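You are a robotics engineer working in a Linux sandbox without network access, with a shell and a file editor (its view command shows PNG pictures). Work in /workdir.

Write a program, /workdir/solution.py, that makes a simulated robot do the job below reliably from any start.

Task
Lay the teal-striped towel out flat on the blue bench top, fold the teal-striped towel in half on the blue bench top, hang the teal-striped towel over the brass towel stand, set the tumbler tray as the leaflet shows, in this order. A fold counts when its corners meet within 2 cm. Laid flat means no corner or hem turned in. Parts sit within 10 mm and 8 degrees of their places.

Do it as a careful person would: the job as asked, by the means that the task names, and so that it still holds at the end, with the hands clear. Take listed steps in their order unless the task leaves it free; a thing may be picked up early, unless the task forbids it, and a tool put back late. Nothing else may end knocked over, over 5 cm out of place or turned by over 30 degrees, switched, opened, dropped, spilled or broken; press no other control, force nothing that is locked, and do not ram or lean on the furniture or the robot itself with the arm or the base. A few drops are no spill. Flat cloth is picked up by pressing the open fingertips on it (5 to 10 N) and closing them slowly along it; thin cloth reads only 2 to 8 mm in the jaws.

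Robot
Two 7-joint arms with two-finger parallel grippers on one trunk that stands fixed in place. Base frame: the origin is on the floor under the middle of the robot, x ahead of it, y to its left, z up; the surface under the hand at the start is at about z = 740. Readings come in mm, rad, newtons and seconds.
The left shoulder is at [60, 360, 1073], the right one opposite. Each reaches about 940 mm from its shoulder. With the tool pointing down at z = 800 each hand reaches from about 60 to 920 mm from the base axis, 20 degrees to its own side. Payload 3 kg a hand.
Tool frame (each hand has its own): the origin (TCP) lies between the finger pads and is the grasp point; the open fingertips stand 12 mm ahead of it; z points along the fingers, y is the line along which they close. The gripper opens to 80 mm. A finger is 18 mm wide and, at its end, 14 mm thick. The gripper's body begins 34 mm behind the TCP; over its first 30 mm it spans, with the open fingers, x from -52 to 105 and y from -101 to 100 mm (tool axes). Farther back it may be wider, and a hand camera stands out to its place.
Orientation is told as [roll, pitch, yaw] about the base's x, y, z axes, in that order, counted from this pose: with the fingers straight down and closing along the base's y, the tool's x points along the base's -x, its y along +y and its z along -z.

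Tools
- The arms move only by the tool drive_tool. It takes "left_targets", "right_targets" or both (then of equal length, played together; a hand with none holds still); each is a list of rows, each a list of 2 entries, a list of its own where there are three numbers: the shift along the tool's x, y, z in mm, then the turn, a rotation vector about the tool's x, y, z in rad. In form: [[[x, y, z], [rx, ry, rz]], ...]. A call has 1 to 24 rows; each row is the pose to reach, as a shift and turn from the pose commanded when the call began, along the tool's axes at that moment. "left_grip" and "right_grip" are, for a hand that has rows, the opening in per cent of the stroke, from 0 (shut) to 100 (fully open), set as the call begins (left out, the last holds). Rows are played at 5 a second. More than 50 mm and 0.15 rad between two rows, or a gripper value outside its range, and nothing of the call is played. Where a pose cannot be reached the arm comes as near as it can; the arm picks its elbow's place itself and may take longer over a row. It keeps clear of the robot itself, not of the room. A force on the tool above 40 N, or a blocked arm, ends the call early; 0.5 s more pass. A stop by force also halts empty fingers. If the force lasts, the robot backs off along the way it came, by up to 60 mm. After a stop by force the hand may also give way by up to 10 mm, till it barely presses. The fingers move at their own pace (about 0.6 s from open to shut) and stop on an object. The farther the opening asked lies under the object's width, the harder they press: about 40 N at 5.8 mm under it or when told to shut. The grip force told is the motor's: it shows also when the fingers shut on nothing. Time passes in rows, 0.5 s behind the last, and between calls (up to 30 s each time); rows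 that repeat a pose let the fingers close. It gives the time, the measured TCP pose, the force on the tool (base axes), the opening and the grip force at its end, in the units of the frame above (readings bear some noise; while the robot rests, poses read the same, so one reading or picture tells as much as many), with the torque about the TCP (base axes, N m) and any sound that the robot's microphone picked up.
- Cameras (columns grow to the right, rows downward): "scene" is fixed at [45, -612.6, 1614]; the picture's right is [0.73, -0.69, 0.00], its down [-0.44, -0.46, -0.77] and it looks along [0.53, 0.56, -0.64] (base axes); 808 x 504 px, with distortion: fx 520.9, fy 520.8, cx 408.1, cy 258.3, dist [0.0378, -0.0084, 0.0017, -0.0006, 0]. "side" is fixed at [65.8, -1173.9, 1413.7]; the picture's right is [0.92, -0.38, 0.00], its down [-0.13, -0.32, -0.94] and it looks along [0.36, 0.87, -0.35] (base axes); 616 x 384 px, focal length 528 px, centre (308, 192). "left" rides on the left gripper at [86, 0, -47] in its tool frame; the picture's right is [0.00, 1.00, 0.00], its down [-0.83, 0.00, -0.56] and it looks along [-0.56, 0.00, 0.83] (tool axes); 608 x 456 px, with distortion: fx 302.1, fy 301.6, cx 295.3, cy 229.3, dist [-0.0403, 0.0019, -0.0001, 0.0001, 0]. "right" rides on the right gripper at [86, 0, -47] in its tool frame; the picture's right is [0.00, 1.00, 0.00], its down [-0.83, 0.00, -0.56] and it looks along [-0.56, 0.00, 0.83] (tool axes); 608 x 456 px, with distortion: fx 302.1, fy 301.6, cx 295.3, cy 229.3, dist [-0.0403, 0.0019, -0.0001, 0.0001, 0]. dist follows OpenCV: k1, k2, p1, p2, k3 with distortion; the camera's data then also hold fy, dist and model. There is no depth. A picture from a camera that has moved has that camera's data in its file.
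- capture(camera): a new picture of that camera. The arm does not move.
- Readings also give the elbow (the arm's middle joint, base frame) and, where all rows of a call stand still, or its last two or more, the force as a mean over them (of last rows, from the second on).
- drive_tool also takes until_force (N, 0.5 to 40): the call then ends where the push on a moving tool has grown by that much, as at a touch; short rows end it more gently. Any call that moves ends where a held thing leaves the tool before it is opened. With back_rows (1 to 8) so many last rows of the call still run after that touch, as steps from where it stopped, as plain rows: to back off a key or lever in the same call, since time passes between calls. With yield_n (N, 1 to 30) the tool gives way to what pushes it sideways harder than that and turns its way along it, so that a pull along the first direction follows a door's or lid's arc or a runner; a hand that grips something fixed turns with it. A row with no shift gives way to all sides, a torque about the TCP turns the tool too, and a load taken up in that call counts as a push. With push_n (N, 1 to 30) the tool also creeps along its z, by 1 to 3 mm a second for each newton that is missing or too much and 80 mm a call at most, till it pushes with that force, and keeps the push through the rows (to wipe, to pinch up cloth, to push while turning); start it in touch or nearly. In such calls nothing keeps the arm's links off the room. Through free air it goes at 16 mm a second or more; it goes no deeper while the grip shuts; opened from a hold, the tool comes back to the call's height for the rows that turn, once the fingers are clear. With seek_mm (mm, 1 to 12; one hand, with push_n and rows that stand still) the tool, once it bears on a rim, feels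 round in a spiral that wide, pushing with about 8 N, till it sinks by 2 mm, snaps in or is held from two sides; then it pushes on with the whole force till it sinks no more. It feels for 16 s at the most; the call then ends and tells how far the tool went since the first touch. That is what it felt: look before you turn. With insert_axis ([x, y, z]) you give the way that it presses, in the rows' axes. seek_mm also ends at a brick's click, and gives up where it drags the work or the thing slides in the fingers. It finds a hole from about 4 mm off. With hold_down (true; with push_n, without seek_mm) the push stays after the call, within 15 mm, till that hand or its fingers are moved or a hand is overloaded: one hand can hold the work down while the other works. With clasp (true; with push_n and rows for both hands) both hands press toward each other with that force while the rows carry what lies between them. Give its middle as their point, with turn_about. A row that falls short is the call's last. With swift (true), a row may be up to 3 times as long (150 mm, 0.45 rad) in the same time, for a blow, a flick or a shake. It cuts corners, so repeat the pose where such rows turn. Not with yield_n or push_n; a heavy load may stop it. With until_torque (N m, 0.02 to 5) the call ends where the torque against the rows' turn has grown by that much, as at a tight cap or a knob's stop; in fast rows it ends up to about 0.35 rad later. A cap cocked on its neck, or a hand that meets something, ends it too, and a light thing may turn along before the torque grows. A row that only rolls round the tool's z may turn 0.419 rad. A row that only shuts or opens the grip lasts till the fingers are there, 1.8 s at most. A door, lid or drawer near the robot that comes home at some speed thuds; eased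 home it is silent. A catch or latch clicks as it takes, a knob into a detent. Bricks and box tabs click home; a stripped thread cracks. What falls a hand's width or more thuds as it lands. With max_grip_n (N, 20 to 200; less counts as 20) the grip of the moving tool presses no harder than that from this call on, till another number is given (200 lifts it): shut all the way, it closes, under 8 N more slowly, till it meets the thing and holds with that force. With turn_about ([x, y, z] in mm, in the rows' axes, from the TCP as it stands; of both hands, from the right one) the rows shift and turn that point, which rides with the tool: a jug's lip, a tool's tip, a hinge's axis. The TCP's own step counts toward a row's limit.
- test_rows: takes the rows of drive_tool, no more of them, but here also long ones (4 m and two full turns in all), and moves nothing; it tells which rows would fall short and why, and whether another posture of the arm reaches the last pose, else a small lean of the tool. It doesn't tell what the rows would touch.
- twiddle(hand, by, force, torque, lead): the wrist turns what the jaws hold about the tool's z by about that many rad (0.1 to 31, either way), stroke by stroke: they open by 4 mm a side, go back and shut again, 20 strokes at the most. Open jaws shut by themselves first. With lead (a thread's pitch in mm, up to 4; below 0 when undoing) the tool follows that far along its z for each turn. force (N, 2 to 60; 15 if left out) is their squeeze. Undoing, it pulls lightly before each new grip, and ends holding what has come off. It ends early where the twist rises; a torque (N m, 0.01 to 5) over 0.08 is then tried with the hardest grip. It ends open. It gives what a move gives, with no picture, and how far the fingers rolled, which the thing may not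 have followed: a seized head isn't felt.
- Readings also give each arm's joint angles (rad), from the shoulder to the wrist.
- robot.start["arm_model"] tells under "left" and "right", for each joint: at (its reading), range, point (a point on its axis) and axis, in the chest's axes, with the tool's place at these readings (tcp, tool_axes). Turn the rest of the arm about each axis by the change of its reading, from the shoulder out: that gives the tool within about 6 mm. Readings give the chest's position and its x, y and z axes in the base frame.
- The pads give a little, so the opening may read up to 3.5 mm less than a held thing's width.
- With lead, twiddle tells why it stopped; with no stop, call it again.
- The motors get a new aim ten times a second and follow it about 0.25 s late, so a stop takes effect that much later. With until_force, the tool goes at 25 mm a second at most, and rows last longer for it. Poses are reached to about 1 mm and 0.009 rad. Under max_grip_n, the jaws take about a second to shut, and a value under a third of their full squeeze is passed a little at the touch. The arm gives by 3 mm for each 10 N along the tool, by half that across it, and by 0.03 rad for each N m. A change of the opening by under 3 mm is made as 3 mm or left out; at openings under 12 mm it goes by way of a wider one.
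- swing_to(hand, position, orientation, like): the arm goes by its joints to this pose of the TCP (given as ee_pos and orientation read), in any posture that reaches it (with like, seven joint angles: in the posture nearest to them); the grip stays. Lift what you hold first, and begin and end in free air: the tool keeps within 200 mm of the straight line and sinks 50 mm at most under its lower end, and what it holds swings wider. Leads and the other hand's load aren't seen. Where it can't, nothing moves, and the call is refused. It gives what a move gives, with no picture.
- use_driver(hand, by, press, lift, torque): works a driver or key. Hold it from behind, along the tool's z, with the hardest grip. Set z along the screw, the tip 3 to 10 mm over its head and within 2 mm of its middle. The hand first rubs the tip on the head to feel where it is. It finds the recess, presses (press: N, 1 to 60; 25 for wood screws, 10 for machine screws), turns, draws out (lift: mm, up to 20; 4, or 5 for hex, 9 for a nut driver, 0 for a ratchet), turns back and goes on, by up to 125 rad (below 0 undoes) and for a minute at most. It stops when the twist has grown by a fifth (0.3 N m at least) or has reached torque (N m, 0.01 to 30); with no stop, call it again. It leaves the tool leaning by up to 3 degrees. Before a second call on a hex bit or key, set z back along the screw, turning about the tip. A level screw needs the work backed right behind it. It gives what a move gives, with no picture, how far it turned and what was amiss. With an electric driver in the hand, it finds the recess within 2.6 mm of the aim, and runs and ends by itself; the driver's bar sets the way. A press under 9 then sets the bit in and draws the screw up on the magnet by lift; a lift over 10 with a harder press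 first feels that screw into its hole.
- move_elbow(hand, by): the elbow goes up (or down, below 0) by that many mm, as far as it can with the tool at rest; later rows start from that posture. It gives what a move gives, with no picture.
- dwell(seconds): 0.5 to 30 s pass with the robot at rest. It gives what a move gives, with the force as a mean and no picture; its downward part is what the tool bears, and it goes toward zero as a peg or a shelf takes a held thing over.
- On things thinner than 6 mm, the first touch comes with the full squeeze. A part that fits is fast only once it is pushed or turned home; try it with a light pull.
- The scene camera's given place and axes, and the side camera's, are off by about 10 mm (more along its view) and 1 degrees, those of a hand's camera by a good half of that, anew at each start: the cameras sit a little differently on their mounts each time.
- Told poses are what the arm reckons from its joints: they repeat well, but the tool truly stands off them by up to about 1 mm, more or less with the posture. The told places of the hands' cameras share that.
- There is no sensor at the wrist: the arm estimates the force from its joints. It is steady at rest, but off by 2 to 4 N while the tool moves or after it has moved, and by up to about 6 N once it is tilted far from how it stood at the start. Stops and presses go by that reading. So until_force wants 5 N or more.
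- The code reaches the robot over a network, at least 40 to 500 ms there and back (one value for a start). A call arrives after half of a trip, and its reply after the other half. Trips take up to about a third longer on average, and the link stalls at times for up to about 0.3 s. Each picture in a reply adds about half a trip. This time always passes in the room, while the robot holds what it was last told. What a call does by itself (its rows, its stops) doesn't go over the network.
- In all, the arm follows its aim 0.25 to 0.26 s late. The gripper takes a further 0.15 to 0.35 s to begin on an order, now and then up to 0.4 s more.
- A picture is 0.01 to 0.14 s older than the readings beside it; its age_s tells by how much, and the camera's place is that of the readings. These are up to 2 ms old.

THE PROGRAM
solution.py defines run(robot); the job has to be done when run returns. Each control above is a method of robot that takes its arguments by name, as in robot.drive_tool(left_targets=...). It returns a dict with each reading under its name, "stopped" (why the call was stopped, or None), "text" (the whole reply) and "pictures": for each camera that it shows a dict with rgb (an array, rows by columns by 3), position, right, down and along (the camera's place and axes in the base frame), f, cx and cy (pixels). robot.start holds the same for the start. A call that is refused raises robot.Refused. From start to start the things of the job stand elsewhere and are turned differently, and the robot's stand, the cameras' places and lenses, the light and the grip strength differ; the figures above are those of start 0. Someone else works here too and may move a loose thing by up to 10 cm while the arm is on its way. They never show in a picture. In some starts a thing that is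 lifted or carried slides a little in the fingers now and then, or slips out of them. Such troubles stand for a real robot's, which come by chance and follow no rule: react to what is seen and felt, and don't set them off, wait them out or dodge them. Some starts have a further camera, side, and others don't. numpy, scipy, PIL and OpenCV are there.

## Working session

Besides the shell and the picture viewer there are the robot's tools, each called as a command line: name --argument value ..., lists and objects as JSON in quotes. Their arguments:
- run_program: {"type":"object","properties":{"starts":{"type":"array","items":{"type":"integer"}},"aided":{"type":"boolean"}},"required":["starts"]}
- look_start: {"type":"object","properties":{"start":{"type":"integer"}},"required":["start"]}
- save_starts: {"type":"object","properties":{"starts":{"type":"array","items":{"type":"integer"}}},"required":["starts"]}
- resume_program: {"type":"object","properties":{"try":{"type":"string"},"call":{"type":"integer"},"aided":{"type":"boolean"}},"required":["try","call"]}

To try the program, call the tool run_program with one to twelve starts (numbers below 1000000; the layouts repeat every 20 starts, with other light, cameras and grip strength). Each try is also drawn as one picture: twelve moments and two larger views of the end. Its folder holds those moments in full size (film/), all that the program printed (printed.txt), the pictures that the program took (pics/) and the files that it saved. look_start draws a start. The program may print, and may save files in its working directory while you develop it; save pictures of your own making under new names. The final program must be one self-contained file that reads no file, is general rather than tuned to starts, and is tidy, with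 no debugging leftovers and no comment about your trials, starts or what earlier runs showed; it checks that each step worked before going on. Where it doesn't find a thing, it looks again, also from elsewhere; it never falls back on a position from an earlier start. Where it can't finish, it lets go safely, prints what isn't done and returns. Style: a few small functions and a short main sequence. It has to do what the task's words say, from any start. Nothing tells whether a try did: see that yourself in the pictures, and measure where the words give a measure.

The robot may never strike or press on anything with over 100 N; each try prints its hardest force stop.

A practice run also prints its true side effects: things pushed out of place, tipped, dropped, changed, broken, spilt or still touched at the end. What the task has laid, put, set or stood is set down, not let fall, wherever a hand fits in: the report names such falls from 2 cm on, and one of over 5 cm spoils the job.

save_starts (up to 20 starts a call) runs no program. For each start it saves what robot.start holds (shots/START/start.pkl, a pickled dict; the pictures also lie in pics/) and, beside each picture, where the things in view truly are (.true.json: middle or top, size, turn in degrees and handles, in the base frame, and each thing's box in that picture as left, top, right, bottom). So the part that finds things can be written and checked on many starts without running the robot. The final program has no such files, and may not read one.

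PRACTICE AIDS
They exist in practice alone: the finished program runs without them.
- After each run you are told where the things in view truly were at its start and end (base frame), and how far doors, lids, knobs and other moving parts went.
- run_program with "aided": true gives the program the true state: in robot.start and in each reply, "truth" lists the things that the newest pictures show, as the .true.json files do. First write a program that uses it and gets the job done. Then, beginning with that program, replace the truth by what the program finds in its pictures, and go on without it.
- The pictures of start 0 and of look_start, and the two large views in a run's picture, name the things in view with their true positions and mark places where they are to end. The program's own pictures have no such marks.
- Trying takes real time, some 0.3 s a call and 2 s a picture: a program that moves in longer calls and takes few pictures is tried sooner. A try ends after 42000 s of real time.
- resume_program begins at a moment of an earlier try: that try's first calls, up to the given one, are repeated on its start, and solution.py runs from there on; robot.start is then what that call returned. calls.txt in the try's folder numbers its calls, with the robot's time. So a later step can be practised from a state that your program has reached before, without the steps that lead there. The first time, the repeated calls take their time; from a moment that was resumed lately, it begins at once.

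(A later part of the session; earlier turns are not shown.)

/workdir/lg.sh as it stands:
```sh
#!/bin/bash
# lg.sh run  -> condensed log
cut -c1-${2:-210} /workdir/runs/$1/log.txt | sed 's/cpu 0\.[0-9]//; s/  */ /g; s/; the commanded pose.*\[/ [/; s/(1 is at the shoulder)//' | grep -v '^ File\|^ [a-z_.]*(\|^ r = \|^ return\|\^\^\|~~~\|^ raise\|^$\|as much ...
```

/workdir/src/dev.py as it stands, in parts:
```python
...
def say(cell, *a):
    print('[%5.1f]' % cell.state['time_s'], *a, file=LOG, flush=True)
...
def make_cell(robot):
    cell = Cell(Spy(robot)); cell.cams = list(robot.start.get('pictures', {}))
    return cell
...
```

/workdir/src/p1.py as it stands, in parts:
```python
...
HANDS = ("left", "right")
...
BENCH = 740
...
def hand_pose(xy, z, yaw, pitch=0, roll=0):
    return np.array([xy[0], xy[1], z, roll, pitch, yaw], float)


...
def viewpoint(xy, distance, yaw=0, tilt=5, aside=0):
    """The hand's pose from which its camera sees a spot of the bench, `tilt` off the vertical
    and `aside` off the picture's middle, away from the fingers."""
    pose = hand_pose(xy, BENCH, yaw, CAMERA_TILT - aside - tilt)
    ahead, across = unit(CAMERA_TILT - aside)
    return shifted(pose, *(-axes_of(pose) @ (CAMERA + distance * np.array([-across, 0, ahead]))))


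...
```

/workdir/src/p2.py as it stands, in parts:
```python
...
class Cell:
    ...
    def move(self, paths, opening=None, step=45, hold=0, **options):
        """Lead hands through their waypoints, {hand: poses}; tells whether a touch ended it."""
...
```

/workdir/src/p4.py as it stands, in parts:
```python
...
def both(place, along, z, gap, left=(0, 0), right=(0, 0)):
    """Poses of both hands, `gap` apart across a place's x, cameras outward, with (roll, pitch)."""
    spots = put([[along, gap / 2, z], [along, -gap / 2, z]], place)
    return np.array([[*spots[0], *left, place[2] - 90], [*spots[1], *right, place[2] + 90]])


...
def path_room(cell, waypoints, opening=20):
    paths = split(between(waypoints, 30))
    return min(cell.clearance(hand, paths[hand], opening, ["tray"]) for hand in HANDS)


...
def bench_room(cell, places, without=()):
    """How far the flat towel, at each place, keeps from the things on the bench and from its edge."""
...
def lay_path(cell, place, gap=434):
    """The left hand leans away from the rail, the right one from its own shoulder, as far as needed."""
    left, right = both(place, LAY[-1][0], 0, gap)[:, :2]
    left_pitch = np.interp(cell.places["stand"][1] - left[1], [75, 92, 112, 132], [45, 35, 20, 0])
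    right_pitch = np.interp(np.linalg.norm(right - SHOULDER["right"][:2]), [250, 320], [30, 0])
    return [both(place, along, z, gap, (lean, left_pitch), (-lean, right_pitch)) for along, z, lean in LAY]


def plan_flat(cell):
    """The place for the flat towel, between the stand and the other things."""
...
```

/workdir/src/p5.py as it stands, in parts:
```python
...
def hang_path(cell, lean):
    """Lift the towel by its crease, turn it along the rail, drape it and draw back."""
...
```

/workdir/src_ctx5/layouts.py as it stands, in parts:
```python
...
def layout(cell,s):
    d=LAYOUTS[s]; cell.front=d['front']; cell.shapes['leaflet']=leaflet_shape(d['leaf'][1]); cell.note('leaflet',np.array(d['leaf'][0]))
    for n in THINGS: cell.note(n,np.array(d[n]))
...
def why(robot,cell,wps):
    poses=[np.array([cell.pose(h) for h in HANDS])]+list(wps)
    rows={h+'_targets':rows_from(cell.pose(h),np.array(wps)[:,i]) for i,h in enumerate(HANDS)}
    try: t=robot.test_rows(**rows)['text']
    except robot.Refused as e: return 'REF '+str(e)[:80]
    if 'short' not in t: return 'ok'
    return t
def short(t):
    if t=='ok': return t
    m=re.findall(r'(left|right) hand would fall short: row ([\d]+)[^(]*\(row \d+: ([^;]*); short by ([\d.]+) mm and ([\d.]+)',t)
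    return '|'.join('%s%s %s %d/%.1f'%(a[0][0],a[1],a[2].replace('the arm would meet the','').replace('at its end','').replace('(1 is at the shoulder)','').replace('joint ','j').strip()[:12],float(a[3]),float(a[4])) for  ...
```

```bash
cd /workdir && ./lg.sh 043_start12 | grep -v "locate\|no reach" | head -70; ls runs/043_start12 runs/043_start12/film; 
```

```text
[ 8.2] CHECKPOINT survey
[ 16.8] flat [0.86, 0.74, 0.45, 0.45] [297. 303. 303. 297.] [447. 192. 518. -8. 551. 196. 512. -11.]
[ 16.8] plan_flat [486. 148. 0.] L [ 452. 148. 1134. 0. 9. 0.] 0.0 R [ 421. -378. 1120. 0. 0. 32.] 80.0 
[ 25.9] pinch left L [451. 188. 756. 0. 0. -84.] 10.4 R [ 420. -378. 1120. 0. 0. 32.] 80.0 
[ 45.9] pinch right L [519. 313. 827. -0. 0. -90.] 10.4 R [496. 1. 758. -0. -0. 76.] 4.3 
[ 49.3] carry False L [ 586. 343. 1120. 0. 0. -90.] 10.3 R [ 586. -47. 1116. 0. 0. 90.] 4.1 
 [51.0] stop/sound: stopped in row 6 (left hand): the held thing left the tool []
[ 51.0] SETBACK stopped in row 6 (left hand): the held thing left the tool; the commanded pose is now the measured one flat_step>spread>carry>move
[ 51.0] Traceback (most recent call last):
 if step(cell, *args):
 taut = carry(cell, [both(place, 100, BENCH + 380, 442)], step=5, until_force=10)
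 touched = cell.move(split(waypoints), step=step, **options)
<run_path>.Setback: stopped in row 6 (left hand): the held thing left the tool; the commanded pose is now the measured one
[ 68.4] flat [0.4, 0.75, 0.42, 0.41] [409. 345. 345. 409.] [554. 150. 551. 45. 643. 182. 603. 61.]
[ 68.4] plan_flat [486. 148. 0.] L [ 500. 147. 1138. -0. 16. 0.] 0.0 R [ 420. -377. 1120. 0. -0. 32.] 79.9 
[ 76.8] SETBACK the fingers did not catch the towel flat_step>take_near_edge>pinch
[ 76.8] Traceback (most recent call last):
 if step(cell, *args):
<run_path>.Setback: the fingers did not catch the towel
[ 76.8] lay_down L [553. 85. 857. -0. 0. -88.] 36.0 R [ 420. -378. 1120. 0. -0. 32.] 79.9 
[ 85.5] flat [0.46, 0.74, 0.42, 0.41] [421. 362. 362. 421.] [558. 135. 554. 43. 645. 160. 604. 59.]
[ 85.5] plan_flat [486. 148. 0.] L [ 404. 148. 1126. 0. 2. 0.] 0.0 R [ 420. -379. 1120. -0. 0. 32.] 79.9 
[ 95.1] SETBACK the fingers did not catch the towel flat_step>take_near_edge>pinch
[ 95.1] Traceback (most recent call last):
 if step(cell, *args):
<run_path>.Setback: the fingers did not catch the towel
[ 95.1] lay_down L [540. 71. 856. -0. -0. -7.] 36.0 R [ 419. -379. 1120. -0. 0. 32.] 79.9 
[101.4] flat [0.44, 0.75, 0.37, 0.41] [448. 383. 342. 448.] [556. 103. 552. 46. 647. 185. 601. 61.]
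[101.4] plan_flat [486. 148. 0.] L [ 451. 147. 1134. 0. 9. -0.] 0.0 R [ 420. -378. 1120. 0. -0. 32.] 79.9 
[111.3] pinch left L [542. 72. 768. -0. 0. -14.] 8.2 R [ 420. -378. 1120. 0. -0. 32.] 79.9 
[118.0] SETBACK the towel's second corner does not show flat_step>take_near_edge>bare_right_corner
[118.0] Traceback (most recent call last):
 if step(cell, *args):
<run_path>.Setback: the towel's second corner does not show
[122.0] release L [520. 312. 831. -1. 0. -90.] 43.8 R [404. -31. 954. 0. 10. 75.] 0.0 
[122.0] lay_down L [520. 312. 831. -1. 0. -90.] 43.8 R [404. -31. 954. 0. 10. 75.] 0.0 
[132.2] flat [0.51, 0.52, 0.5, 0.71] [368. 347. 347. 368.] [627. 326. 516. 307. 671. 256. 593. 189.]
[132.2] plan_flat [486. 148. 0.] L [ 499. 148. 1136. 0. 16. 0.] 0.0 R [ 421. -376. 1120. -0. 0. 33.] 80.0 
 [142.7] stop/sound: stopped in row 3 (left hand): the force on the tool passed its limit at 45 N (the readings are from after the stop) []
[142.7] SETBACK stopped in row 3 (left hand): the force on the tool passed its limit at 45 N (the readings are from after the stop); the flat_step>take_near_edge>pinch>move
[142.7] Traceback (most recent call last):
 if step(cell, *args):
<run_path>.Setback: stopped in row 3 (left hand): the force on the tool passed its limit at 45 N (the readings are from after the stop); the commanded pose is now the measured one
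[142.7] lay_down L [ 542. 294. 779. 2. 1. -151.] 36.1 R [ 421. -376. 1120. -0. 0. 33.] 80.0 
[146.4] SETBACK stopped in row 3 (left hand): the force on the tool passed its limit at 45 N (the readings are from after the stop); the towel_steps>persist
[146.4] Traceback (most recent call last):
 if step(cell, *args):
<run_path>.Setback: stopped in row 3 (left hand): the force on the tool passed its limit at 45 N (the readings are from after the stop); the commanded pose is now the measured one
[146.4] lay_down L [ 540. 295. 860. 1. 0. -151.] 58.0 R [ 421. -376. 1120. -0. 0. 33.] 80.0 
[155.7] flat [0.44, 0.48, 0.45, 0.73] [370. 353. 353. 370.] [624. 318. 521. 289. 674. 251. 602. 179.]
[155.7] plan_flat [486. 148. 0.] L [ 452. 147. 1134. 0. 9. 0.] 0.0 R [ 420. -378. 1120. -0. 0. 33.] 80.0 
[164.7] pinch left L [481. 263. 770. 0. 0. -96.] 7.7 R [ 420. -378. 1120. -0. 0. 33.] 80.0 
[169.7] SETBACK the towel's second corner does not show flat_step>take_near_edge>bare_right_corner
[169.7] Traceback (most recent call last):
 if step(cell, *args):
<run_path>.Setback: the towel's second corner does not show
[173.8] release L [458. 312. 831. -1. -0. -90.] 43.4 R [404. -32. 954. 0. 10. 75.] 0.0 
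[173.8] lay_down L [458. 312. 831. -1. -0. -90.] 43.4 R [404. -32. 954. 0. 10. 75.] 0.0 
[183.4] flat [0.39, 0.45, 0.37, 0.92] [373. 411. 411. 373.] [611. 320. 557. 229. 656. 240. 572. 189.]
[183.4] plan_flat [486. 148. 0.] L [ 500. 148. 1137. 0. 16. 0.] 0.0 R [ 420. -377. 1122. -0. 0. 33.] 80.0 
[192.2] pinch left L [460. 317. 764. 0. 0. -89.] 8.3 R [ 420. -377. 1121. -0. 0. 33.] 80.0 
[197.2] SETBACK the towel's second corner does not show flat_step>take_near_edge>bare_right_corner
[197.2] Traceback (most recent call last):
 if step(cell, *args):
<run_path>.Setback: the towel's second corner does not show
[201.4] release L [432. 312. 832. -0. 0. -90.] 43.9 R [404. -30. 952. -0. 10. 75.] 0.0 
[201.4] lay_down L [432. 312. 832. -0. 0. -90.] 43.9 R [404. -30. 952. -0. 10. 75.] 0.0 
[211.9] flat [0.46, 0.58, 0.39, 0.85] [433. 469. 469. 364.] [479. 309. 486. 308. 479. 267. 566. 191.]
[211.9] plan_flat [486. 148. 0.] L [ 403. 148. 1125. 0. 2. 0.] 0.0 R [ 419. -377. 1120. 0. -0. 32.] 79.4 
[220.2] pinch left L [432. 316. 759. 0. -0. -74.] 5.9 R [ 419. -377. 1120. 0. -0. 32.] 79.4 
runs/043_start12:
calls.txt
film
film.png
log.txt
pics
printed.txt
solution.py
survey.pkl

runs/043_start12/film:
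00_0s.png
01_26s.png
02_49s.png
03_72s.png
04_97s.png
05_121s.png
06_156s.png
07_194s.png
08_243s.png
09_286s.png
10_365s.png
11_433s.png
```

```bash
cd /workdir && ./lg.sh 043_start11 | grep -v "locate" | head -90 | cut -c1-260
```

```text
[ 8.2] CHECKPOINT survey
[ 17.0] flat [0.86, 0.83, 0.43, 0.46] [297. 314. 314. 297.] [321. 289. 275. 95. 303. 289. 316. 76.]
[ 17.0] plan_flat [416. 170. 0.] L [ 352. 151. 1134. 0. 9. 0.] 0.0 R [ 420. -378. 1120. 0. 0. 32.] 80.0 
[ 26.0] pinch left L [ 324. 276. 759. 0. 20. -101.] 3.2 R [ 420. -378. 1120. 0. 0. 32.] 80.0 
[ 42.4] pinch right L [395. 316. 828. -0. 0. -90.] 2.8 R [279. 99. 756. 0. -0. 53.] 6.0 
[ 47.2] carry False L [ 515. 366. 1120. 0. -0. -90.] 2.8 R [ 516. -23. 1117. 0. 0. 90.] 6.0 
[ 49.0] carry False L [ 516. 390. 1120. 0. -0. -90.] 2.8 R [ 516. -51. 1120. 0. 0. 90.] 6.0 
[ 51.8] carry False L [ 601. 388. 1030. 20. 45. -90.] 2.8 R [ 601. -46. 1030. -20. -0. 90.] 5.8 
[ 56.5] carry False L [312. 390. 772. 1. 45. -90.] 2.4 R [314. -50. 772. -0. -0. 90.] 5.8 
[ 59.3] release L [291. 346. 814. 0. 45. -90.] 44.4 R [291. -91. 814. 0. 0. 90.] 43.8 
[ 67.0] flat [0.91, 0.92, 0.86, 0.79] [31. 27. 1. 31.] [278. 354. 306. -58. 531. 401. 554. -37.]
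[ 67.0] blunt [5. 6. 6. 3.]
[ 75.4] slide left L [298. 349. 845. -0. 30. -40.] 0.0 R [ 418. -379. 1119. 0. 0. 32.] 79.8 
[ 75.4] smooth left L [298. 349. 845. -0. 30. -40.] 0.0 R [ 418. -379. 1119. 0. 0. 32.] 79.8 
[ 79.1] flat [0.92, 0.84, 0.86, 0.83] [0. 5. 0. 5.] [262. 381. 305. -59. 519. 406. 557. -35.]
[ 79.1] blunt [3. 7. 6. 2.]
[ 79.1] CHECKPOINT flat
[ 82.0] hem_shift [-28. 80.] L [ 394. 14. 1086. 0. 9. 0.] 0.0 R [ 420. -378. 1120. 0. 0. 32.] 79.8 
[ 91.1] slide left L [392. 146. 854. 0. 0. -65.] 70.0 R [ 421. -378. 1119. 0. 0. 32.] 79.8 
[ 94.8] hem_shift L [ 367. 95. 1086. 0. 9. 0.] 0.0 R [ 420. -378. 1120. 0. 0. 32.] 79.8 
[102.0] pinch left L [293. 12. 756. 0. -0. 11.] 4.2 R [ 419. -378. 1120. 0. 0. 32.] 79.8 
[115.6] pinch right L [293. 13. 800. -30. 0. 11.] 4.0 R [527. 25. 757. 0. 10. 165.] 2.4 
 no reach: left hand would fall short: row 11 (row 11: the arm would meet the robot's body; short by 56.0 mm and 0.0 rad; another posture of the arm reaches the last pose)
 no reach: left hand would fall short: row 11 (row 11: the arm would meet the robot's body; short by 62.0 mm and 0.0 rad; another posture of the arm reaches the last pose)
 no reach: left hand would fall short: row 11 (row 11: the arm would meet the robot's body; short by 46.0 mm and 0.0 rad; another posture of the arm reaches the last pose)
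 no reach: left hand would fall short: row 11 (row 11: the arm would meet the robot's body; short by 84.0 mm and 0.0 rad; another posture of the arm reaches the last pose)
[115.6] SETBACK there is no room to fold the towel fold_step>fold_over>lay_lower_half>plan_fold>choose
[115.6] Traceback (most recent call last):
 if step(cell, *args):
 lower = lay_lower_half(cell)
 hem = plan_fold(cell)
 lambda place: cell.reaches(split(turn_path(cell, place) + path(place))), "fold the towel")
<run_path>.OutOfReach: there is no room to fold the towel
[132.5] hem_shift [-25. 40.] L [ 414. 84. 1088. -0. 16. -0.] 0.0 R [ 420. -378. 1120. -0. 0. 32.] 79.6 
[141.3] slide left L [375. 142. 853. 0. 0. -65.] 70.4 R [ 420. -378. 1120. 0. 0. 32.] 79.6 
[145.3] hem_shift L [ 393. 92. 1087. 0. 16. -0.] 0.0 R [ 420. -378. 1120. -0. 0. 32.] 79.6 
[156.9] pinch left L [274. 12. 756. -0. 0. 9.] 5.6 R [ 420. -378. 1120. -0. 0. 32.] 79.6 
[174.7] pinch right L [275. 13. 799. -30. 0. 9.] 5.4 R [511. 40. 757. -1. 10. 189.] 4.0 
[174.7] plan_fold [320. 165. 0.] L [275. 13. 799. -30. 0. 9.] 5.4 R [511. 40. 757. -1. 10. 189.] 4.0 
[184.8] carry False L [ 274. 294. 1234. 0. -0. -90.] 5.4 R [ 275. 40. 1233. 0. 1. 90.] 4.0 
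[192.9] carry False L [434. 291. 860. -0. -0. -90.] 5.4 R [435. 40. 860. -0. -0. 90.] 4.0 
[192.9] lower [320. 165. 0.] [317. 164. -0.] [2. 3.] 255.0
[195.5] carry False L [350. 290. 774. -0. -0. -90.] 5.4 R [348. 37. 774. -0. -0. 90.] 4.0 
[200.0] release L [327. 289. 834. -0. 0. -90.] 44.4 R [327. 37. 834. 0. 0. 90.] 44.0 
[200.0] released False False
[207.2] fold error [-3. 1. -2. -4.] [317. 164. -0.]
[207.2] CHECKPOINT fold
[218.6] pinch left L [489. 292. 759. -0. 0. -93.] 10.6 R [ 420. -378. 1120. 0. 0. 32.] 80.0 
[225.9] pinch right L [489. 292. 759. -0. 0. -93.] 10.4 R [497. 36. 760. 0. 10. 97.] 17.8 
 no reach: right hand would fall short: row 4, 5, 6, 7, 8, 9, 10 (row 4: joint 1 at its end ; short by 46.0 mm and 0.297 rad; no clear posture reaches the last pose from here; it does w
 no reach: left hand would fall short: row 10 (row 10: the arm would meet the other arm; short by 12.0 mm and 0.0 rad; another posture of the arm reaches the last pose) right hand would fall short: row 4, 5,
 no reach: right hand would fall short: row 4, 5, 6, 7, 8, 9, 10 (row 4: joint 1 at its end ; short by 46.0 mm and 0.297 rad; no clear posture reaches the last pose from here; it does w
[225.9] SETBACK there is no room to hang the towel hang_step>choose
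[225.9] Traceback (most recent call last):
 if step(cell, *args):
 path = choose(paths, lambda path: np.inf, lambda path: cell.reaches(split(path)), "hang the towel")
<run_path>.OutOfReach: there is no room to hang the towel
[229.7] release L [466. 292. 832. -0. 0. -93.] 44.4 R [476. 36. 832. 0. 10. 97.] 44.0 
[229.7] lay_down L [466. 292. 832. -0. 0. -93.] 44.4 R [476. 36. 832. 0. 10. 97.] 44.0 
[252.8] pinch left L [454. 292. 759. -0. -0. -97.] 11.4 R [ 417. -378. 1120. -0. -0. 32.] 80.0 
[262.1] pinch right L [454. 292. 759. -0. -0. -97.] 11.2 R [495. 43. 759. 0. -0. 107.] 10.8 
 no reach: right hand would fall short: row 4, 5, 6, 7, 8, 9, 10 (row 4: joint 1 at its end ; short by 46.0 mm and 0.297 rad; no clear posture reaches the last pose from here)
 no reach: left hand would fall short: row 10 (row 10: the arm would meet the other arm; short by 20.0 mm and 0.0 rad; another posture of the arm reaches the last pose) right hand would fall short: row 4, 5,
 no reach: right hand would fall short: row 4, 5, 6, 7, 8, 9, 10 (row 4: joint 1 at its end ; short by 46.0 mm and 0.297 rad; no clear posture reaches the last pose from here)
[262.1] SETBACK there is no room to hang the towel hang_step>choose
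[262.1] Traceback (most recent call last):
 if step(cell, *args):
 path = choose(paths, lambda path: np.inf, lambda path: cell.reaches(split(path)), "hang the towel")
<run_path>.OutOfReach: there is no room to hang the towel
[265.9] release L [431. 293. 831. -0. -0. -97.] 44.0 R [474. 43. 832. 0. 0. 107.] 44.4 
[265.9] lay_down L [431. 293. 831. -0. -0. -97.] 44.0 R [474. 43. 832. 0. 0. 107.] 44.4 
[286.8] pinch left L [430. 295. 760. 0. -0. -92.] 13.0 R [ 421. -378. 1119. 0. -0. 33.] 80.0 
[297.1] pinch right L [430. 295. 760. 0. -0. -92.] 12.8 R [471. 53. 760. -0. -0. 115.] 13.4 
 no reach: right hand would fall short: row 4, 5, 6, 7, 8, 9, 10 (row 4: joint 1 at its end ; short by 47.0 mm and 0.314 rad; no clear posture reaches the last pose from here)
 no reach: left hand would fall short: row 10 (row 10: the arm would meet the other arm; short by 31.0 mm and 0.0 rad; another posture of the arm reaches the last pose) right hand would fall short: row 4, 5,
 no reach: right hand would fall short: row 4, 5, 6, 7, 8, 9, 10 (row 4: joint 1 at its end ; short by 47.0 mm and 0.314 rad; no clear posture reaches the last pose from here)
[297.1] SETBACK there is no room to hang the towel hang_step>choose
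[297.1] Traceback (most recent call last):
 if step(cell, *args):
 path = choose(paths, lambda path: np.inf, lambda path: cell.reaches(split(path)), "hang the towel")
<run_path>.OutOfReach: there is no room to hang the towel
[301.1] release L [407. 296. 832. 0. -1. -92.] 44.4 R [447. 52. 832. -0. -1. 115.] 44.0 
[301.1] lay_down L [407. 296. 832. 0. -1. -92.] 44.4 R [447. 52. 832. -0. -1. 115.] 44.0 
[307.1] SETBACK there is no room to hang the towel towel_steps>persist
[307.1] Traceback (most recent call last):
 if step(cell, *args):
<run_path>.Setback: there is no room to hang the towel
[307.1] lay_down L [407. 295. 912. 0. -1. -92.] 66.4 R [448. 52. 913. -0. -1. 115.] 66.0 
[314.1] flat [0.38, 0.76, 0.74, 0.66] [347. 509. 509. 234.] [405. 304. 313. 290. 312. 291. 347. 33.]
[314.1] plan_flat [416. 170. 0.] L [ 225. 159. 1126. 0. 2. 0.] 0.0 R [ 420. -378. 1119. 0. 0. 32.] 80.0 
```

View /workdir/runs/043_start12/film.png

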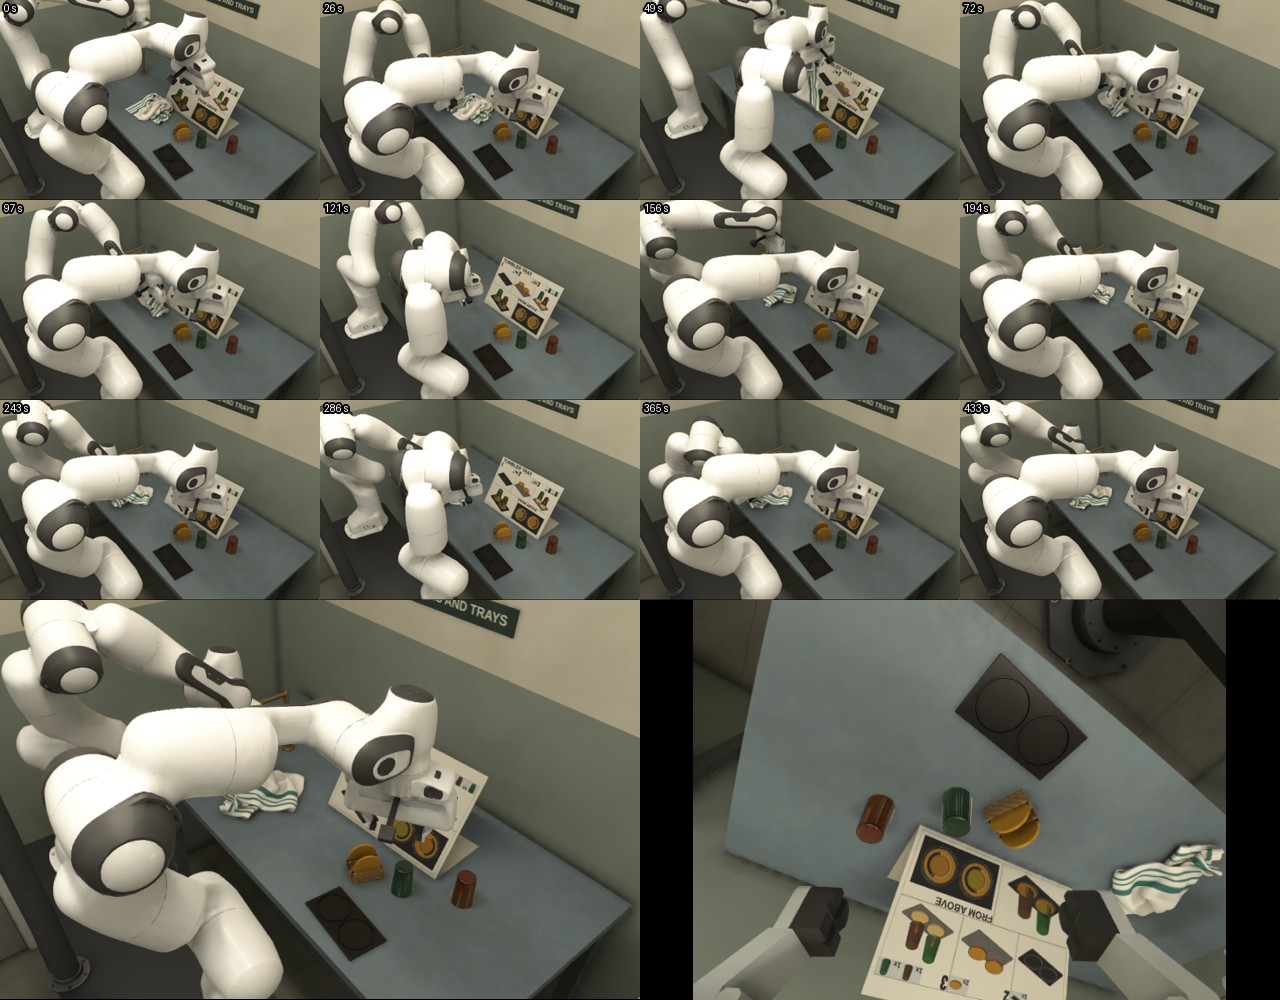

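```bash
cd /workdir && cat sheet.py; cat tmp/rv.py; cat tmp/ovs.py; cat tmp/plan.py; head -30 runs/043_start12/calls.txt | cut -c1-200; ls runs/043_start12/pics | head -50
```

```text
import sys,cv2,numpy as np,glob
# sheet.py out cols scale files...
out,cols,sc=sys.argv[1],int(sys.argv[2]),float(sys.argv[3]); ims=[]
for f in sys.argv[4:]:
    im=cv2.imread(f)
    if '_left' in f or '_right' in f: im=np.ascontiguousarray(im[::-1,::-1])
    im=cv2.resize(im,(int(608*sc),int(456*sc)),interpolation=cv2.INTER_AREA if sc<1 else cv2.INTER_CUBIC)
    cv2.putText(im,f.split('/')[-1][:-4],(4,14),0,0.5,(0,0,255),1); ims.append(im)
while len(ims)%cols: ims.append(ims[0]*0)
cv2.imwrite(out,np.vstack([np.hstack(ims[i:i+cols]) for i in range(0,len(ims),cols)]))
# offline views of run pictures
import pickle,time,glob,json,sys
exec(''.join(open(f).read() for f in sorted(glob.glob('/workdir/src/p[1-9].py'))))
np.set_printoptions(precision=1,suppress=True,linewidth=200)
sys.path.insert(0,'/workdir'); from lib0 import pic
NOM=np.array([[0,1,0],[-0.829,0,-0.559],[-0.559,0,0.829]]).T
def pose_of(p):
    R=np.column_stack([p[k] for k in('right','down','along')])@NOM.T
    return np.r_[p['position']-R@CAMERA,Rotation.from_matrix(R@np.diag([-1,1,-1])).as_euler('xyz',degrees=True)]
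def st(run): return pickle.load(open(f'/workdir/runs/{run}/survey.pkl','rb'))
def view(run,n,opening=80,base=None):
    f=glob.glob(f'/workdir/runs/{run}/pics/{n:03d}_*t.png')[0]; h=f[:-4].split('_')[-1]; d=st(base or run); p=pic(f)
    return View(p,d['mounts'][h]).classify(d['tints'][h],pose_of(p),opening)
def ortho(v,c,hx=200,hy=300,res=1.0,z=CLOTH,name=None):
    xs=c[0]+np.arange(hx,-hx,-res); ys=c[1]+np.arange(hy,-hy,-res)
    P=lattice(xs,ys,[z]).reshape(len(xs),len(ys),3)
    im=np.nan_to_num(v.read(v.rgb.astype('f4') if name is None else v.maps[name]*255,P)).astype('u1')
    im=np.ascontiguousarray(im[...,::-1]) if name is None else cv2.cvtColor(im,cv2.COLOR_GRAY2BGR)
    def to(xy): return (int(round((ys[0]-xy[1])/res)),int(round((xs[0]-xy[0])/res)))
    return im,to
def tile(ims,cols,out='/workdir/tmp/s.png'):
    ims=list(ims)
    while len(ims)%cols: ims.append(ims[0]*0)
    cv2.imwrite(out,np.vstack([np.hstack(ims[i:i+cols]) for i in range(0,len(ims),cols)]))
exec(open('/workdir/tmp/rv.py').read())
# ovs.py run starts... : orthos of all overview pictures
ims=[]; run=sys.argv[1]
for a in sys.argv[2:]:
    s,*sel=a.split(':'); r='%s_start%s'%(run,s); d=st(r); k=0
    for f in sorted(glob.glob(f'/workdir/runs/{r}/pics/*_left.png')):
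        n=int(f.split('/')[-1][:3]); p=pose_of(pic(f))
        if n>13 and p[2]>1010 and abs(p[5])<35 and abs(p[3])<3:
            k+=1
            if sel and str(k) not in sel[0].split(','): continue
            v=view(r,n,0); c=np.array([d['front']+190,d['places']['stand'][1]-280])
            im,to=ortho(v,c,230,340,1.6); cv2.putText(im,'%s #%d p%d'%(s,k,n),(5,20),0,0.6,(0,0,255),2); ims.append(im)
tile(ims,4)
import pickle,time,glob
exec(''.join(open(f).read() for f in sorted(glob.glob('/workdir/src/p[1-9].py'))))
np.set_printoptions(precision=0,suppress=True,linewidth=200)
L=pickle.load(open('/workdir/tmp/layouts.pkl','rb'))
class R: start={}
def mk(s):
    c=Cell(R); d=L[s]; c.front=d['front']; c.shapes['leaflet']=leaflet_shape(d['leaf'][1]); c.note('leaflet',d['leaf'][0])
    for n,t in THINGS.items(): c.note(n,d[n])
    c.reaches=lambda p:True
    return c
LS=[20,21,22,83]+list(range(24,40))
1 0.1 s capture
2 0.2 s capture
3 1.9 s drive_tool
4 2.0 s capture
5 2.1 s capture
6 4.5 s drive_tool
7 4.5 s capture
8 4.6 s capture
9 8.2 s drive_tool
10 8.2 s capture
11 8.3 s capture
12 12.7 s capture
13 12.8 s test_rows
14 14.1 s drive_tool
15 14.2 s test_rows
16 16.8 s drive_tool
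17 16.8 s capture
18 17.1 s test_rows
19 17.4 s test_rows
20 20.7 s drive_tool
21 20.8 s capture
22 22.2 s drive_tool
23 23.3 s drive_tool
24 25.9 s drive_tool
25 28.0 s drive_tool
26 28.1 s test_rows
27 30.7 s drive_tool
28 30.7 s capture
29 30.9 s test_rows
30 32.3 s drive_tool
000_left.json
000_left.png
000_right.json
000_right.png
000_scene.json
000_scene.png
000_side.json
000_side.png
001_left.json
001_left.png
002_right.json
002_right.png
004_left.json
004_left.png
005_right.json
005_right.png
007_left.json
007_left.png
008_right.json
008_right.png
011_left.json
011_left.png
012_right.json
012_right.png
013_side.json
013_side.png
019_left.json
019_left.png
024_left.json
024_left.png
032_right.json
032_right.png
036_right.json
036_right.png
044_right.json
044_right.png
047_right.json
047_right.png
055_side.json
055_side.png
056_left.json
056_left.png
057_right.json
057_right.png
071_left.json
071_left.png
076_left.json
076_left.png
079_left.json
079_left.png
```

```bash
cd /workdir && P=runs/043_start12/pics; python3 sheet.py tmp/s.png 3 0.8 $P/019_left.png $P/024_left.png $P/032_right.png $P/055_side.png $P/056_left.png $P/057_right.png $P/071_left.png $P/076_left.png $P/079_left.png; sed -n 30,70p runs/043_start12/calls.txt | tr '\n' ';'; for s in 4 9 10; do echo; echo == $s; ./lg.sh 043_start$s | grep -v "no reach" | grep -B8 -A12 "left the tool \[" | cut -c1-200; done
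```

```text
30 32.3 s drive_tool;31 32.3 s capture;32 33.7 s drive_tool;33 34.8 s drive_tool;34 37.2 s drive_tool;35 38.0 s drive_tool;36 38.0 s test_rows;37 39.0 s drive_tool;38 39.0 s capture;39 39.2 s test_rows;40 40.7 s drive_tool;41 40.7 s capture;42 41.9 s drive_tool;43 43.1 s drive_tool;44 45.9 s drive_tool;45 49.3 s drive_tool;46 51.0 s drive_tool;47 51.1 s capture;48 51.2 s capture;49 51.3 s capture;50 51.4 s test_rows;51 53.6 s drive_tool;52 56.7 s drive_tool;53 57.8 s drive_tool;54 59.2 s drive_tool;55 60.7 s drive_tool;56 61.5 s drive_tool;57 61.5 s test_rows;58 66.2 s drive_tool;59 66.2 s test_rows;60 68.4 s drive_tool;61 68.4 s capture;62 68.8 s test_rows;63 69.1 s test_rows;64 72.1 s drive_tool;65 72.1 s capture;66 72.3 s test_rows;67 73.6 s drive_tool;68 73.7 s capture;69 73.8 s test_rows;70 75.2 s drive_tool;
== 4
 locate teal [502. -99. 78.] 200 -> [623.7 -73.3 79.3] 0.83
[105.2] hem_shift L [ 472. 0. 1086. 0. 9. 0.] 0.0 R [ 420. -378. 1120. -0. -0. 33.] 79.4 
 locate teal [387. -70. 94.] 30 -> [384.8 -68.8 92.5] 0.97
[119.1] pinch left L [385. -70. 755. 0. -0. 3.] 5.9 R [ 420. -378. 1120. 0. -0. 32.] 79.4 
 locate teal [624. -73. 79.] 30 -> [627. -93.5 90. ] 0.96
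 locate teal [627. -93. 90.] 30 -> [625.3 -91.6 84.2] 0.98
[136.9] pinch right L [385. -69. 799. -30. -0. 3.] 5.9 R [620. -90. 758. 0. 20. 154.] 2.7 
[136.9] plan_fold [344. 162. 0.] L [385. -69. 799. -30. -0. 3.] 5.9 R [620. -90. 758. 0. 20. 154.] 2.7 
 [139.0] stop/sound: stopped in row 3 (right hand): the held thing left the tool []
[139.0] SETBACK stopped in row 3 (right hand): the held thing left the tool; the commanded pose is now the measured one fold_step>fold_over>lay_lower_half>carry>move
[139.0] Traceback (most recent call last):
 if step(cell, *args):
 lower = lay_lower_half(cell)
 touched = cell.move(split(waypoints), step=step, **options)
<run_path>.Setback: stopped in row 3 (right hand): the held thing left the tool; the commanded pose is now the measured one
[146.4] release L [346. -22. 823. -30. -0. -3.] 43.7 R [610. -74. 826. 0. 20. 168.] 0.0 
[146.4] lay_down L [346. -22. 823. -30. -0. -3.] 43.7 R [610. -74. 826. 0. 20. 168.] 0.0 
 locate teal [ 506. -111. 78.] 200 -> [352. -88.2 89.5] 0.86
 locate teal [ 506. -111. 78.] 200 -> [ 592.4 -102.3 75.9] 0.86
[163.6] hem_shift [-14. 20.] L [ 518. -12. 1088. 0. 16. -0.] 0.0 R [ 421. -378. 1121. 0. 0. 32.] 80.0 
[175.0] slide left L [463. 37. 853. -0. 0. -65.] 69.5 R [ 421. -378. 1121. 0. 0. 32.] 80.0 

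== 9
[104.9] slide left L [380. 162. 853. -0. 0. -65.] 69.6 R [ 420. -378. 1119. 0. 0. 32.] 79.9 
 locate teal [388. 11. 78.] 200 -> [276.4 28.2 97.3] 0.92
 locate teal [388. 11. 78.] 200 -> [524.1 58. 90.7] 0.82
[109.0] hem_shift L [ 358. 110. 1086. 0. 9. 0.] 0.0 R [ 420. -378. 1120. 0. 0. 33.] 79.9 
 locate teal [276. 28. 97.] 30 -> [277.4 29.4 94.9] 0.97
[120.5] pinch left L [279. 29. 756. -0. 0. 5.] 5.9 R [ 420. -378. 1120. 0. 0. 33.] 79.9 
 locate teal [524. 58. 91.] 30 -> [521.3 44.6 97.1] 0.96
 locate teal [521. 45. 97.] 30 -> [520.4 44.4 92.3] 0.98
 [139.1] stop/sound: stopped in row 1 (right hand): the held thing left the tool []
[139.1] SETBACK stopped in row 1 (right hand): the held thing left the tool; the commanded pose is now the measured one fold_step>pinch>move
[139.1] Traceback (most recent call last):
 if step(cell, *args):
<run_path>.Setback: stopped in row 1 (right hand): the held thing left the tool; the commanded pose is now the measured one
 locate teal [393. 3. 78.] 200 -> [269.5 3.7 92.7] 0.95
 locate teal [393. 3. 78.] 200 -> [520.5 28.5 93. ] 0.85
[156.1] hem_shift [-5. 40.] L [ 403. 102. 1088. 0. 16. 0.] 0.0 R [ 419. -378. 1120. 0. 0. 32.] 79.5 
[165.3] slide left L [380. 166. 854. 0. 0. -65.] 69.9 R [ 419. -378. 1120. 0. 0. 32.] 79.5 
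 locate teal [384. 16. 78.] 200 -> [272.9 33. 97.4] 0.92
 locate teal [384. 16. 78.] 200 -> [517.1 65.5 95.1] 0.85
[169.6] hem_shift L [ 395. 115. 1088. -0. 16. -0.] 0.0 R [ 420. -378. 1120. -0. -0. 32.] 79.5 
 locate teal [273. 33. 97.] 30 -> [274.1 33.8 96. ] 0.98

== 10
 locate teal [ 495. -321. 78.] 200 -> [ 365.4 -274.1 84.7] 0.94
 locate teal [ 495. -321. 78.] 200 -> [ 618.6 -282.9 82.5] 0.83
[ 95.7] hem_shift [-30. 80.] L [ 464. -220. 1086. 0. 9. 0.] 0.0 R [ 420. -377. 1120. -0. 0. 33.] 79.6 
[107.5] slide left L [466. -87. 853. -0. 0. -65.] 70.0 R [ 420. -378. 1120. -0. 0. 33.] 79.6 
 locate teal [ 464. -239. 78.] 200 -> [ 352.9 -211.9 89.8] 0.71
 locate teal [ 464. -239. 78.] 200 -> [ 586.4 -215.6 79.7] 0.83
[112.2] hem_shift L [ 433. -138. 1086. -0. 9. 0.] 0.0 R [ 420. -378. 1120. 0. 0. 32.] 79.6 
 locate teal [ 353. -212. 90.] 30 -> [ 354.1 -211.9 87.1] 0.69
 [126.2] stop/sound: stopped in row 1 (left hand): the held thing left the tool []
[126.2] SETBACK stopped in row 1 (left hand): the held thing left the tool; the commanded pose is now the measured one fold_step>pinch>move
[126.2] Traceback (most recent call last):
 if step(cell, *args):
<run_path>.Setback: stopped in row 1 (left hand): the held thing left the tool; the commanded pose is now the measured one
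[126.2] lay_down L [ 355. -212. 793. 0. 0. -3.] 0.0 R [ 420. -378. 1120. 0. 0. 32.] 79.6 
 locate teal [ 471. -254. 78.] 200 -> [ 343.2 -216.3 88.9] 0.83
 locate teal [ 471. -254. 78.] 200 -> [ 591.8 -222.1 83.5] 0.88
[135.0] hem_shift L [ 481. -154. 1087. -0. 16. -0.] 0.0 R [ 420. -378. 1120. 0. -0. 32.] 79.6 
 locate teal [ 343. -216. 89.] 30 -> [ 345.5 -216.3 87.7] 0.69
[145.6] pinch left L [ 346. -217. 756. 0. -0. -3.] 4.4 R [ 420. -378. 1120. 0. 0. 32.] 79.6 
 locate teal [ 592. -222. 83.] 30 -> [ 585.5 -237.4 88.2] 0.95
 locate teal [ 585. -237. 88.] 30 -> [ 586.8 -237.1 87.2] 0.97
```

View /workdir/tmp/s.png

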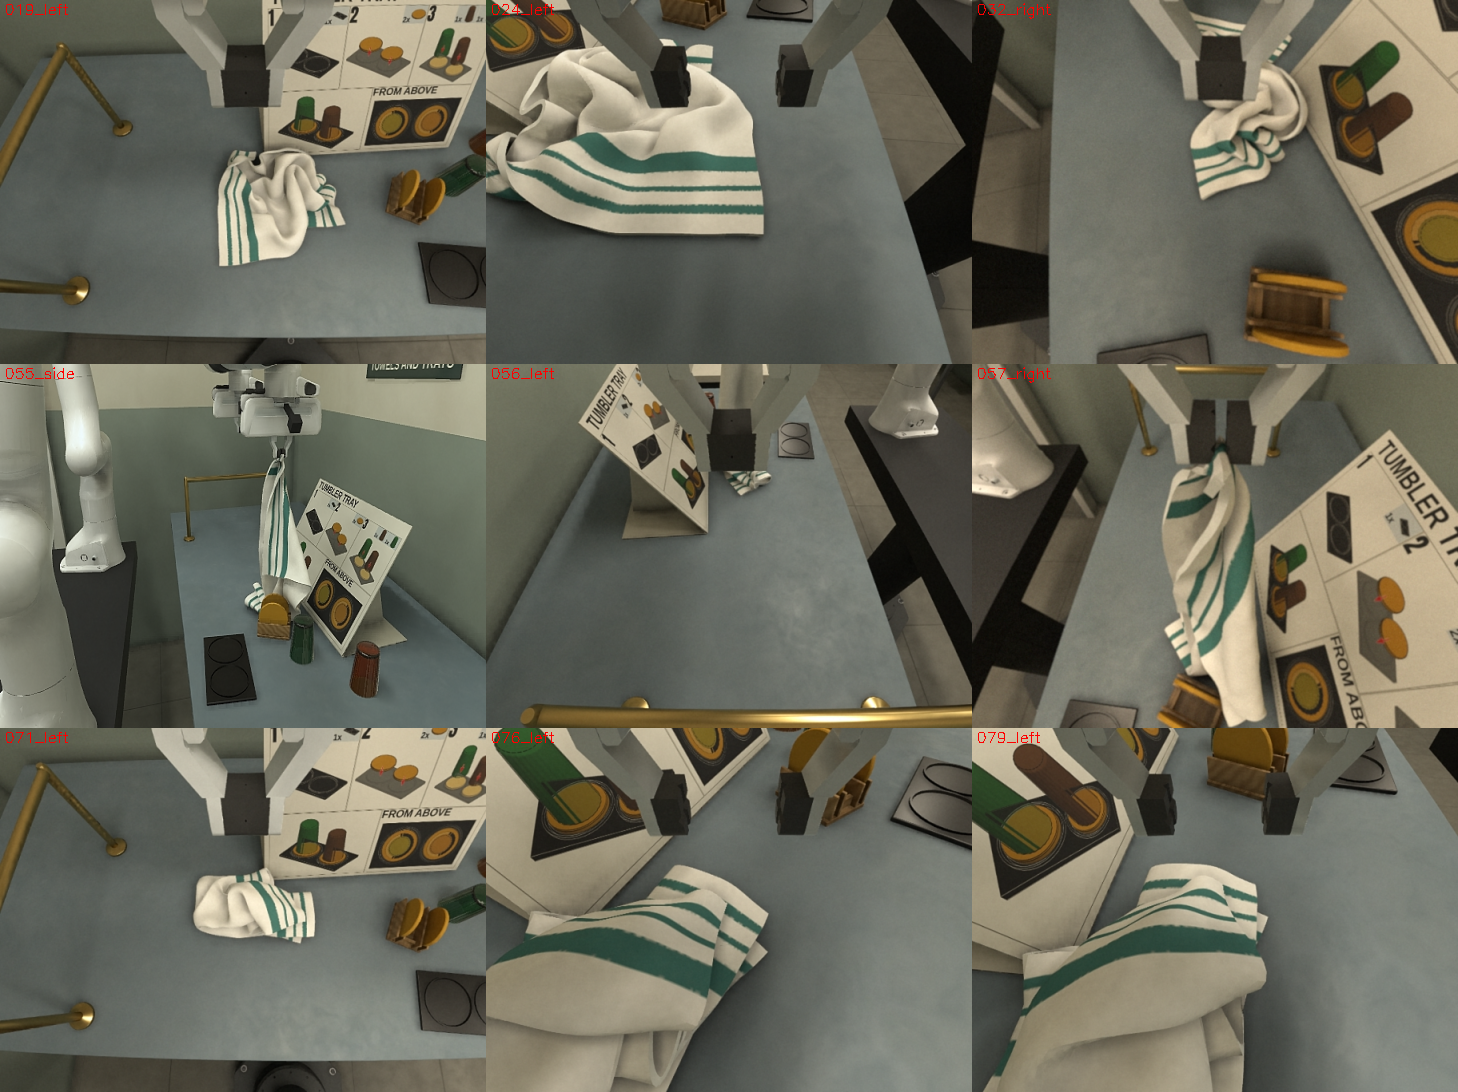

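```bash
cd /workdir && ./lg.sh 043_start6 300 | grep -v locate | head -12; cat > src/t.py <<'EOF'
def run(robot):
    cell = make_cell(robot); layout(cell, 3)
    cell.move({'left': [viewpoint([450, 100], 470, 0, 15, 10)], 'right': [hand_pose([420, -378], BENCH + 380, 32)]})
    for h in HANDS: say(cell, h, np.array2string(np.array(cell.state[h + '_joint angles']), precision=2))
    say(cell, robot.start['arm_model']['right'])
    for s in range(20):
        layout(cell, s); st = cell.places['stand']
        hem = np.array([max(cell.front + 30, 280) + 20, st[1] - 295, 0])
        top = both(hem, 198 - 26, 860, 258); low = both(hem, 198 - 26, 758, 258)
        poses = cell.pose
        out = []
        for lean in (32, 42, 24):
            cell.pose = lambda h: low[HANDS.index(h)]
            path = hang_path(cell, lean)
            cell.pose = poses
            out.append(short(why(robot, cell, [top, low] + path)))
        say(cell, s, 'hang', st, out)
        try:
            place = plan_flat(cell); say(cell, s, 'flat', place, path_room(cell, lay_path(cell, place)), bench_room(cell, place[None]))
        except Setback as e: say(cell, s, 'flat', e)
EOF
./make.sh src/dev.py src/layouts.py src/t.py
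```

```text
[ 9.2] CHECKPOINT survey
[ 17.3] flat [0.83, 0.6, 0.42, 0.42] [308. 302. 302. 308.] [ 331. 81. 296. -123. 348. 79. 278. -114.]
[ 17.3] SETBACK there is no room to lay the towel out flat_step>plan_flat>choose
[ 17.3] Traceback (most recent call last):
 if step(cell, *args):
 place = plan_flat(cell)
 lambda place: cell.reaches(split(path(place))), "lay the towel out", enough=8)
<run_path>.OutOfReach: there is no room to lay the towel out
[ 17.3] lay_down L [ 352. -47. 1135. 0. 9. -0.] 0.0 R [ 420. -378. 1120. -0. 0. 32.] 80.1 
[ 22.8] flat [0.83, 0.62, 0.43, 0.45] [308. 305. 305. 308.] [ 330. 81. 294. -124. 407. 46. 276. -114.]
[ 22.8] SETBACK there is no room to lay the towel out flat_step>plan_flat>choose
[ 22.8] Traceback (most recent call last):
1526 solution.py
```

run_program --starts '[3]'

```text
start 3: the program ran to its end; ended at 32 s after 80 calls; force stops 0; side effects: none; picture: runs/044_start3/film.png
truly, at the start (base frame, mm): teal-striped towel middle [614.0, 87.0, 760.0], its own corners [[484.0, 23.0, 743.0], [598.0, 62.0, 743.0], [721.0, 75.0, 762.0], [536.0, 245.0, 744.0]], 33% lying open; blue bench top top [815.0, 20.0, 740.0], turned -90.0 degrees; tumbler tray middle [548.0, -314.0, 744.0], turned 85.0 degrees; round mat middle [838.0, -199.0, 784.0], turned -18.0 degrees; tooth glass middle [678.0, -288.0, 783.0], turned -87.0 degrees; round mat middle [824.0, -241.0, 784.0], turned -18.0 degrees; tooth glass middle [719.0, -385.0, 783.0], turned -122.0 degrees
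truly, at the end (base frame, mm): teal-striped towel middle [614.0, 87.0, 760.0], its own corners [[484.0, 23.0, 743.0], [598.0, 62.0, 743.0], [721.0, 75.0, 762.0], [536.0, 245.0, 744.0]], 33% lying open; blue bench top top [815.0, 20.0, 740.0], turned -90.0 degrees; tumbler tray middle [548.0, -314.0, 744.0], turned 85.0 degrees; round mat middle [838.0, -199.0, 784.0], turned -18.0 degrees; tooth glass middle [678.0, -288.0, 783.0], turned -87.0 degrees; round mat middle [824.0, -241.0, 784.0], turned -18.0 degrees; tooth glass middle [719.0, -385.0, 783.0], turned -122.0 degrees
```

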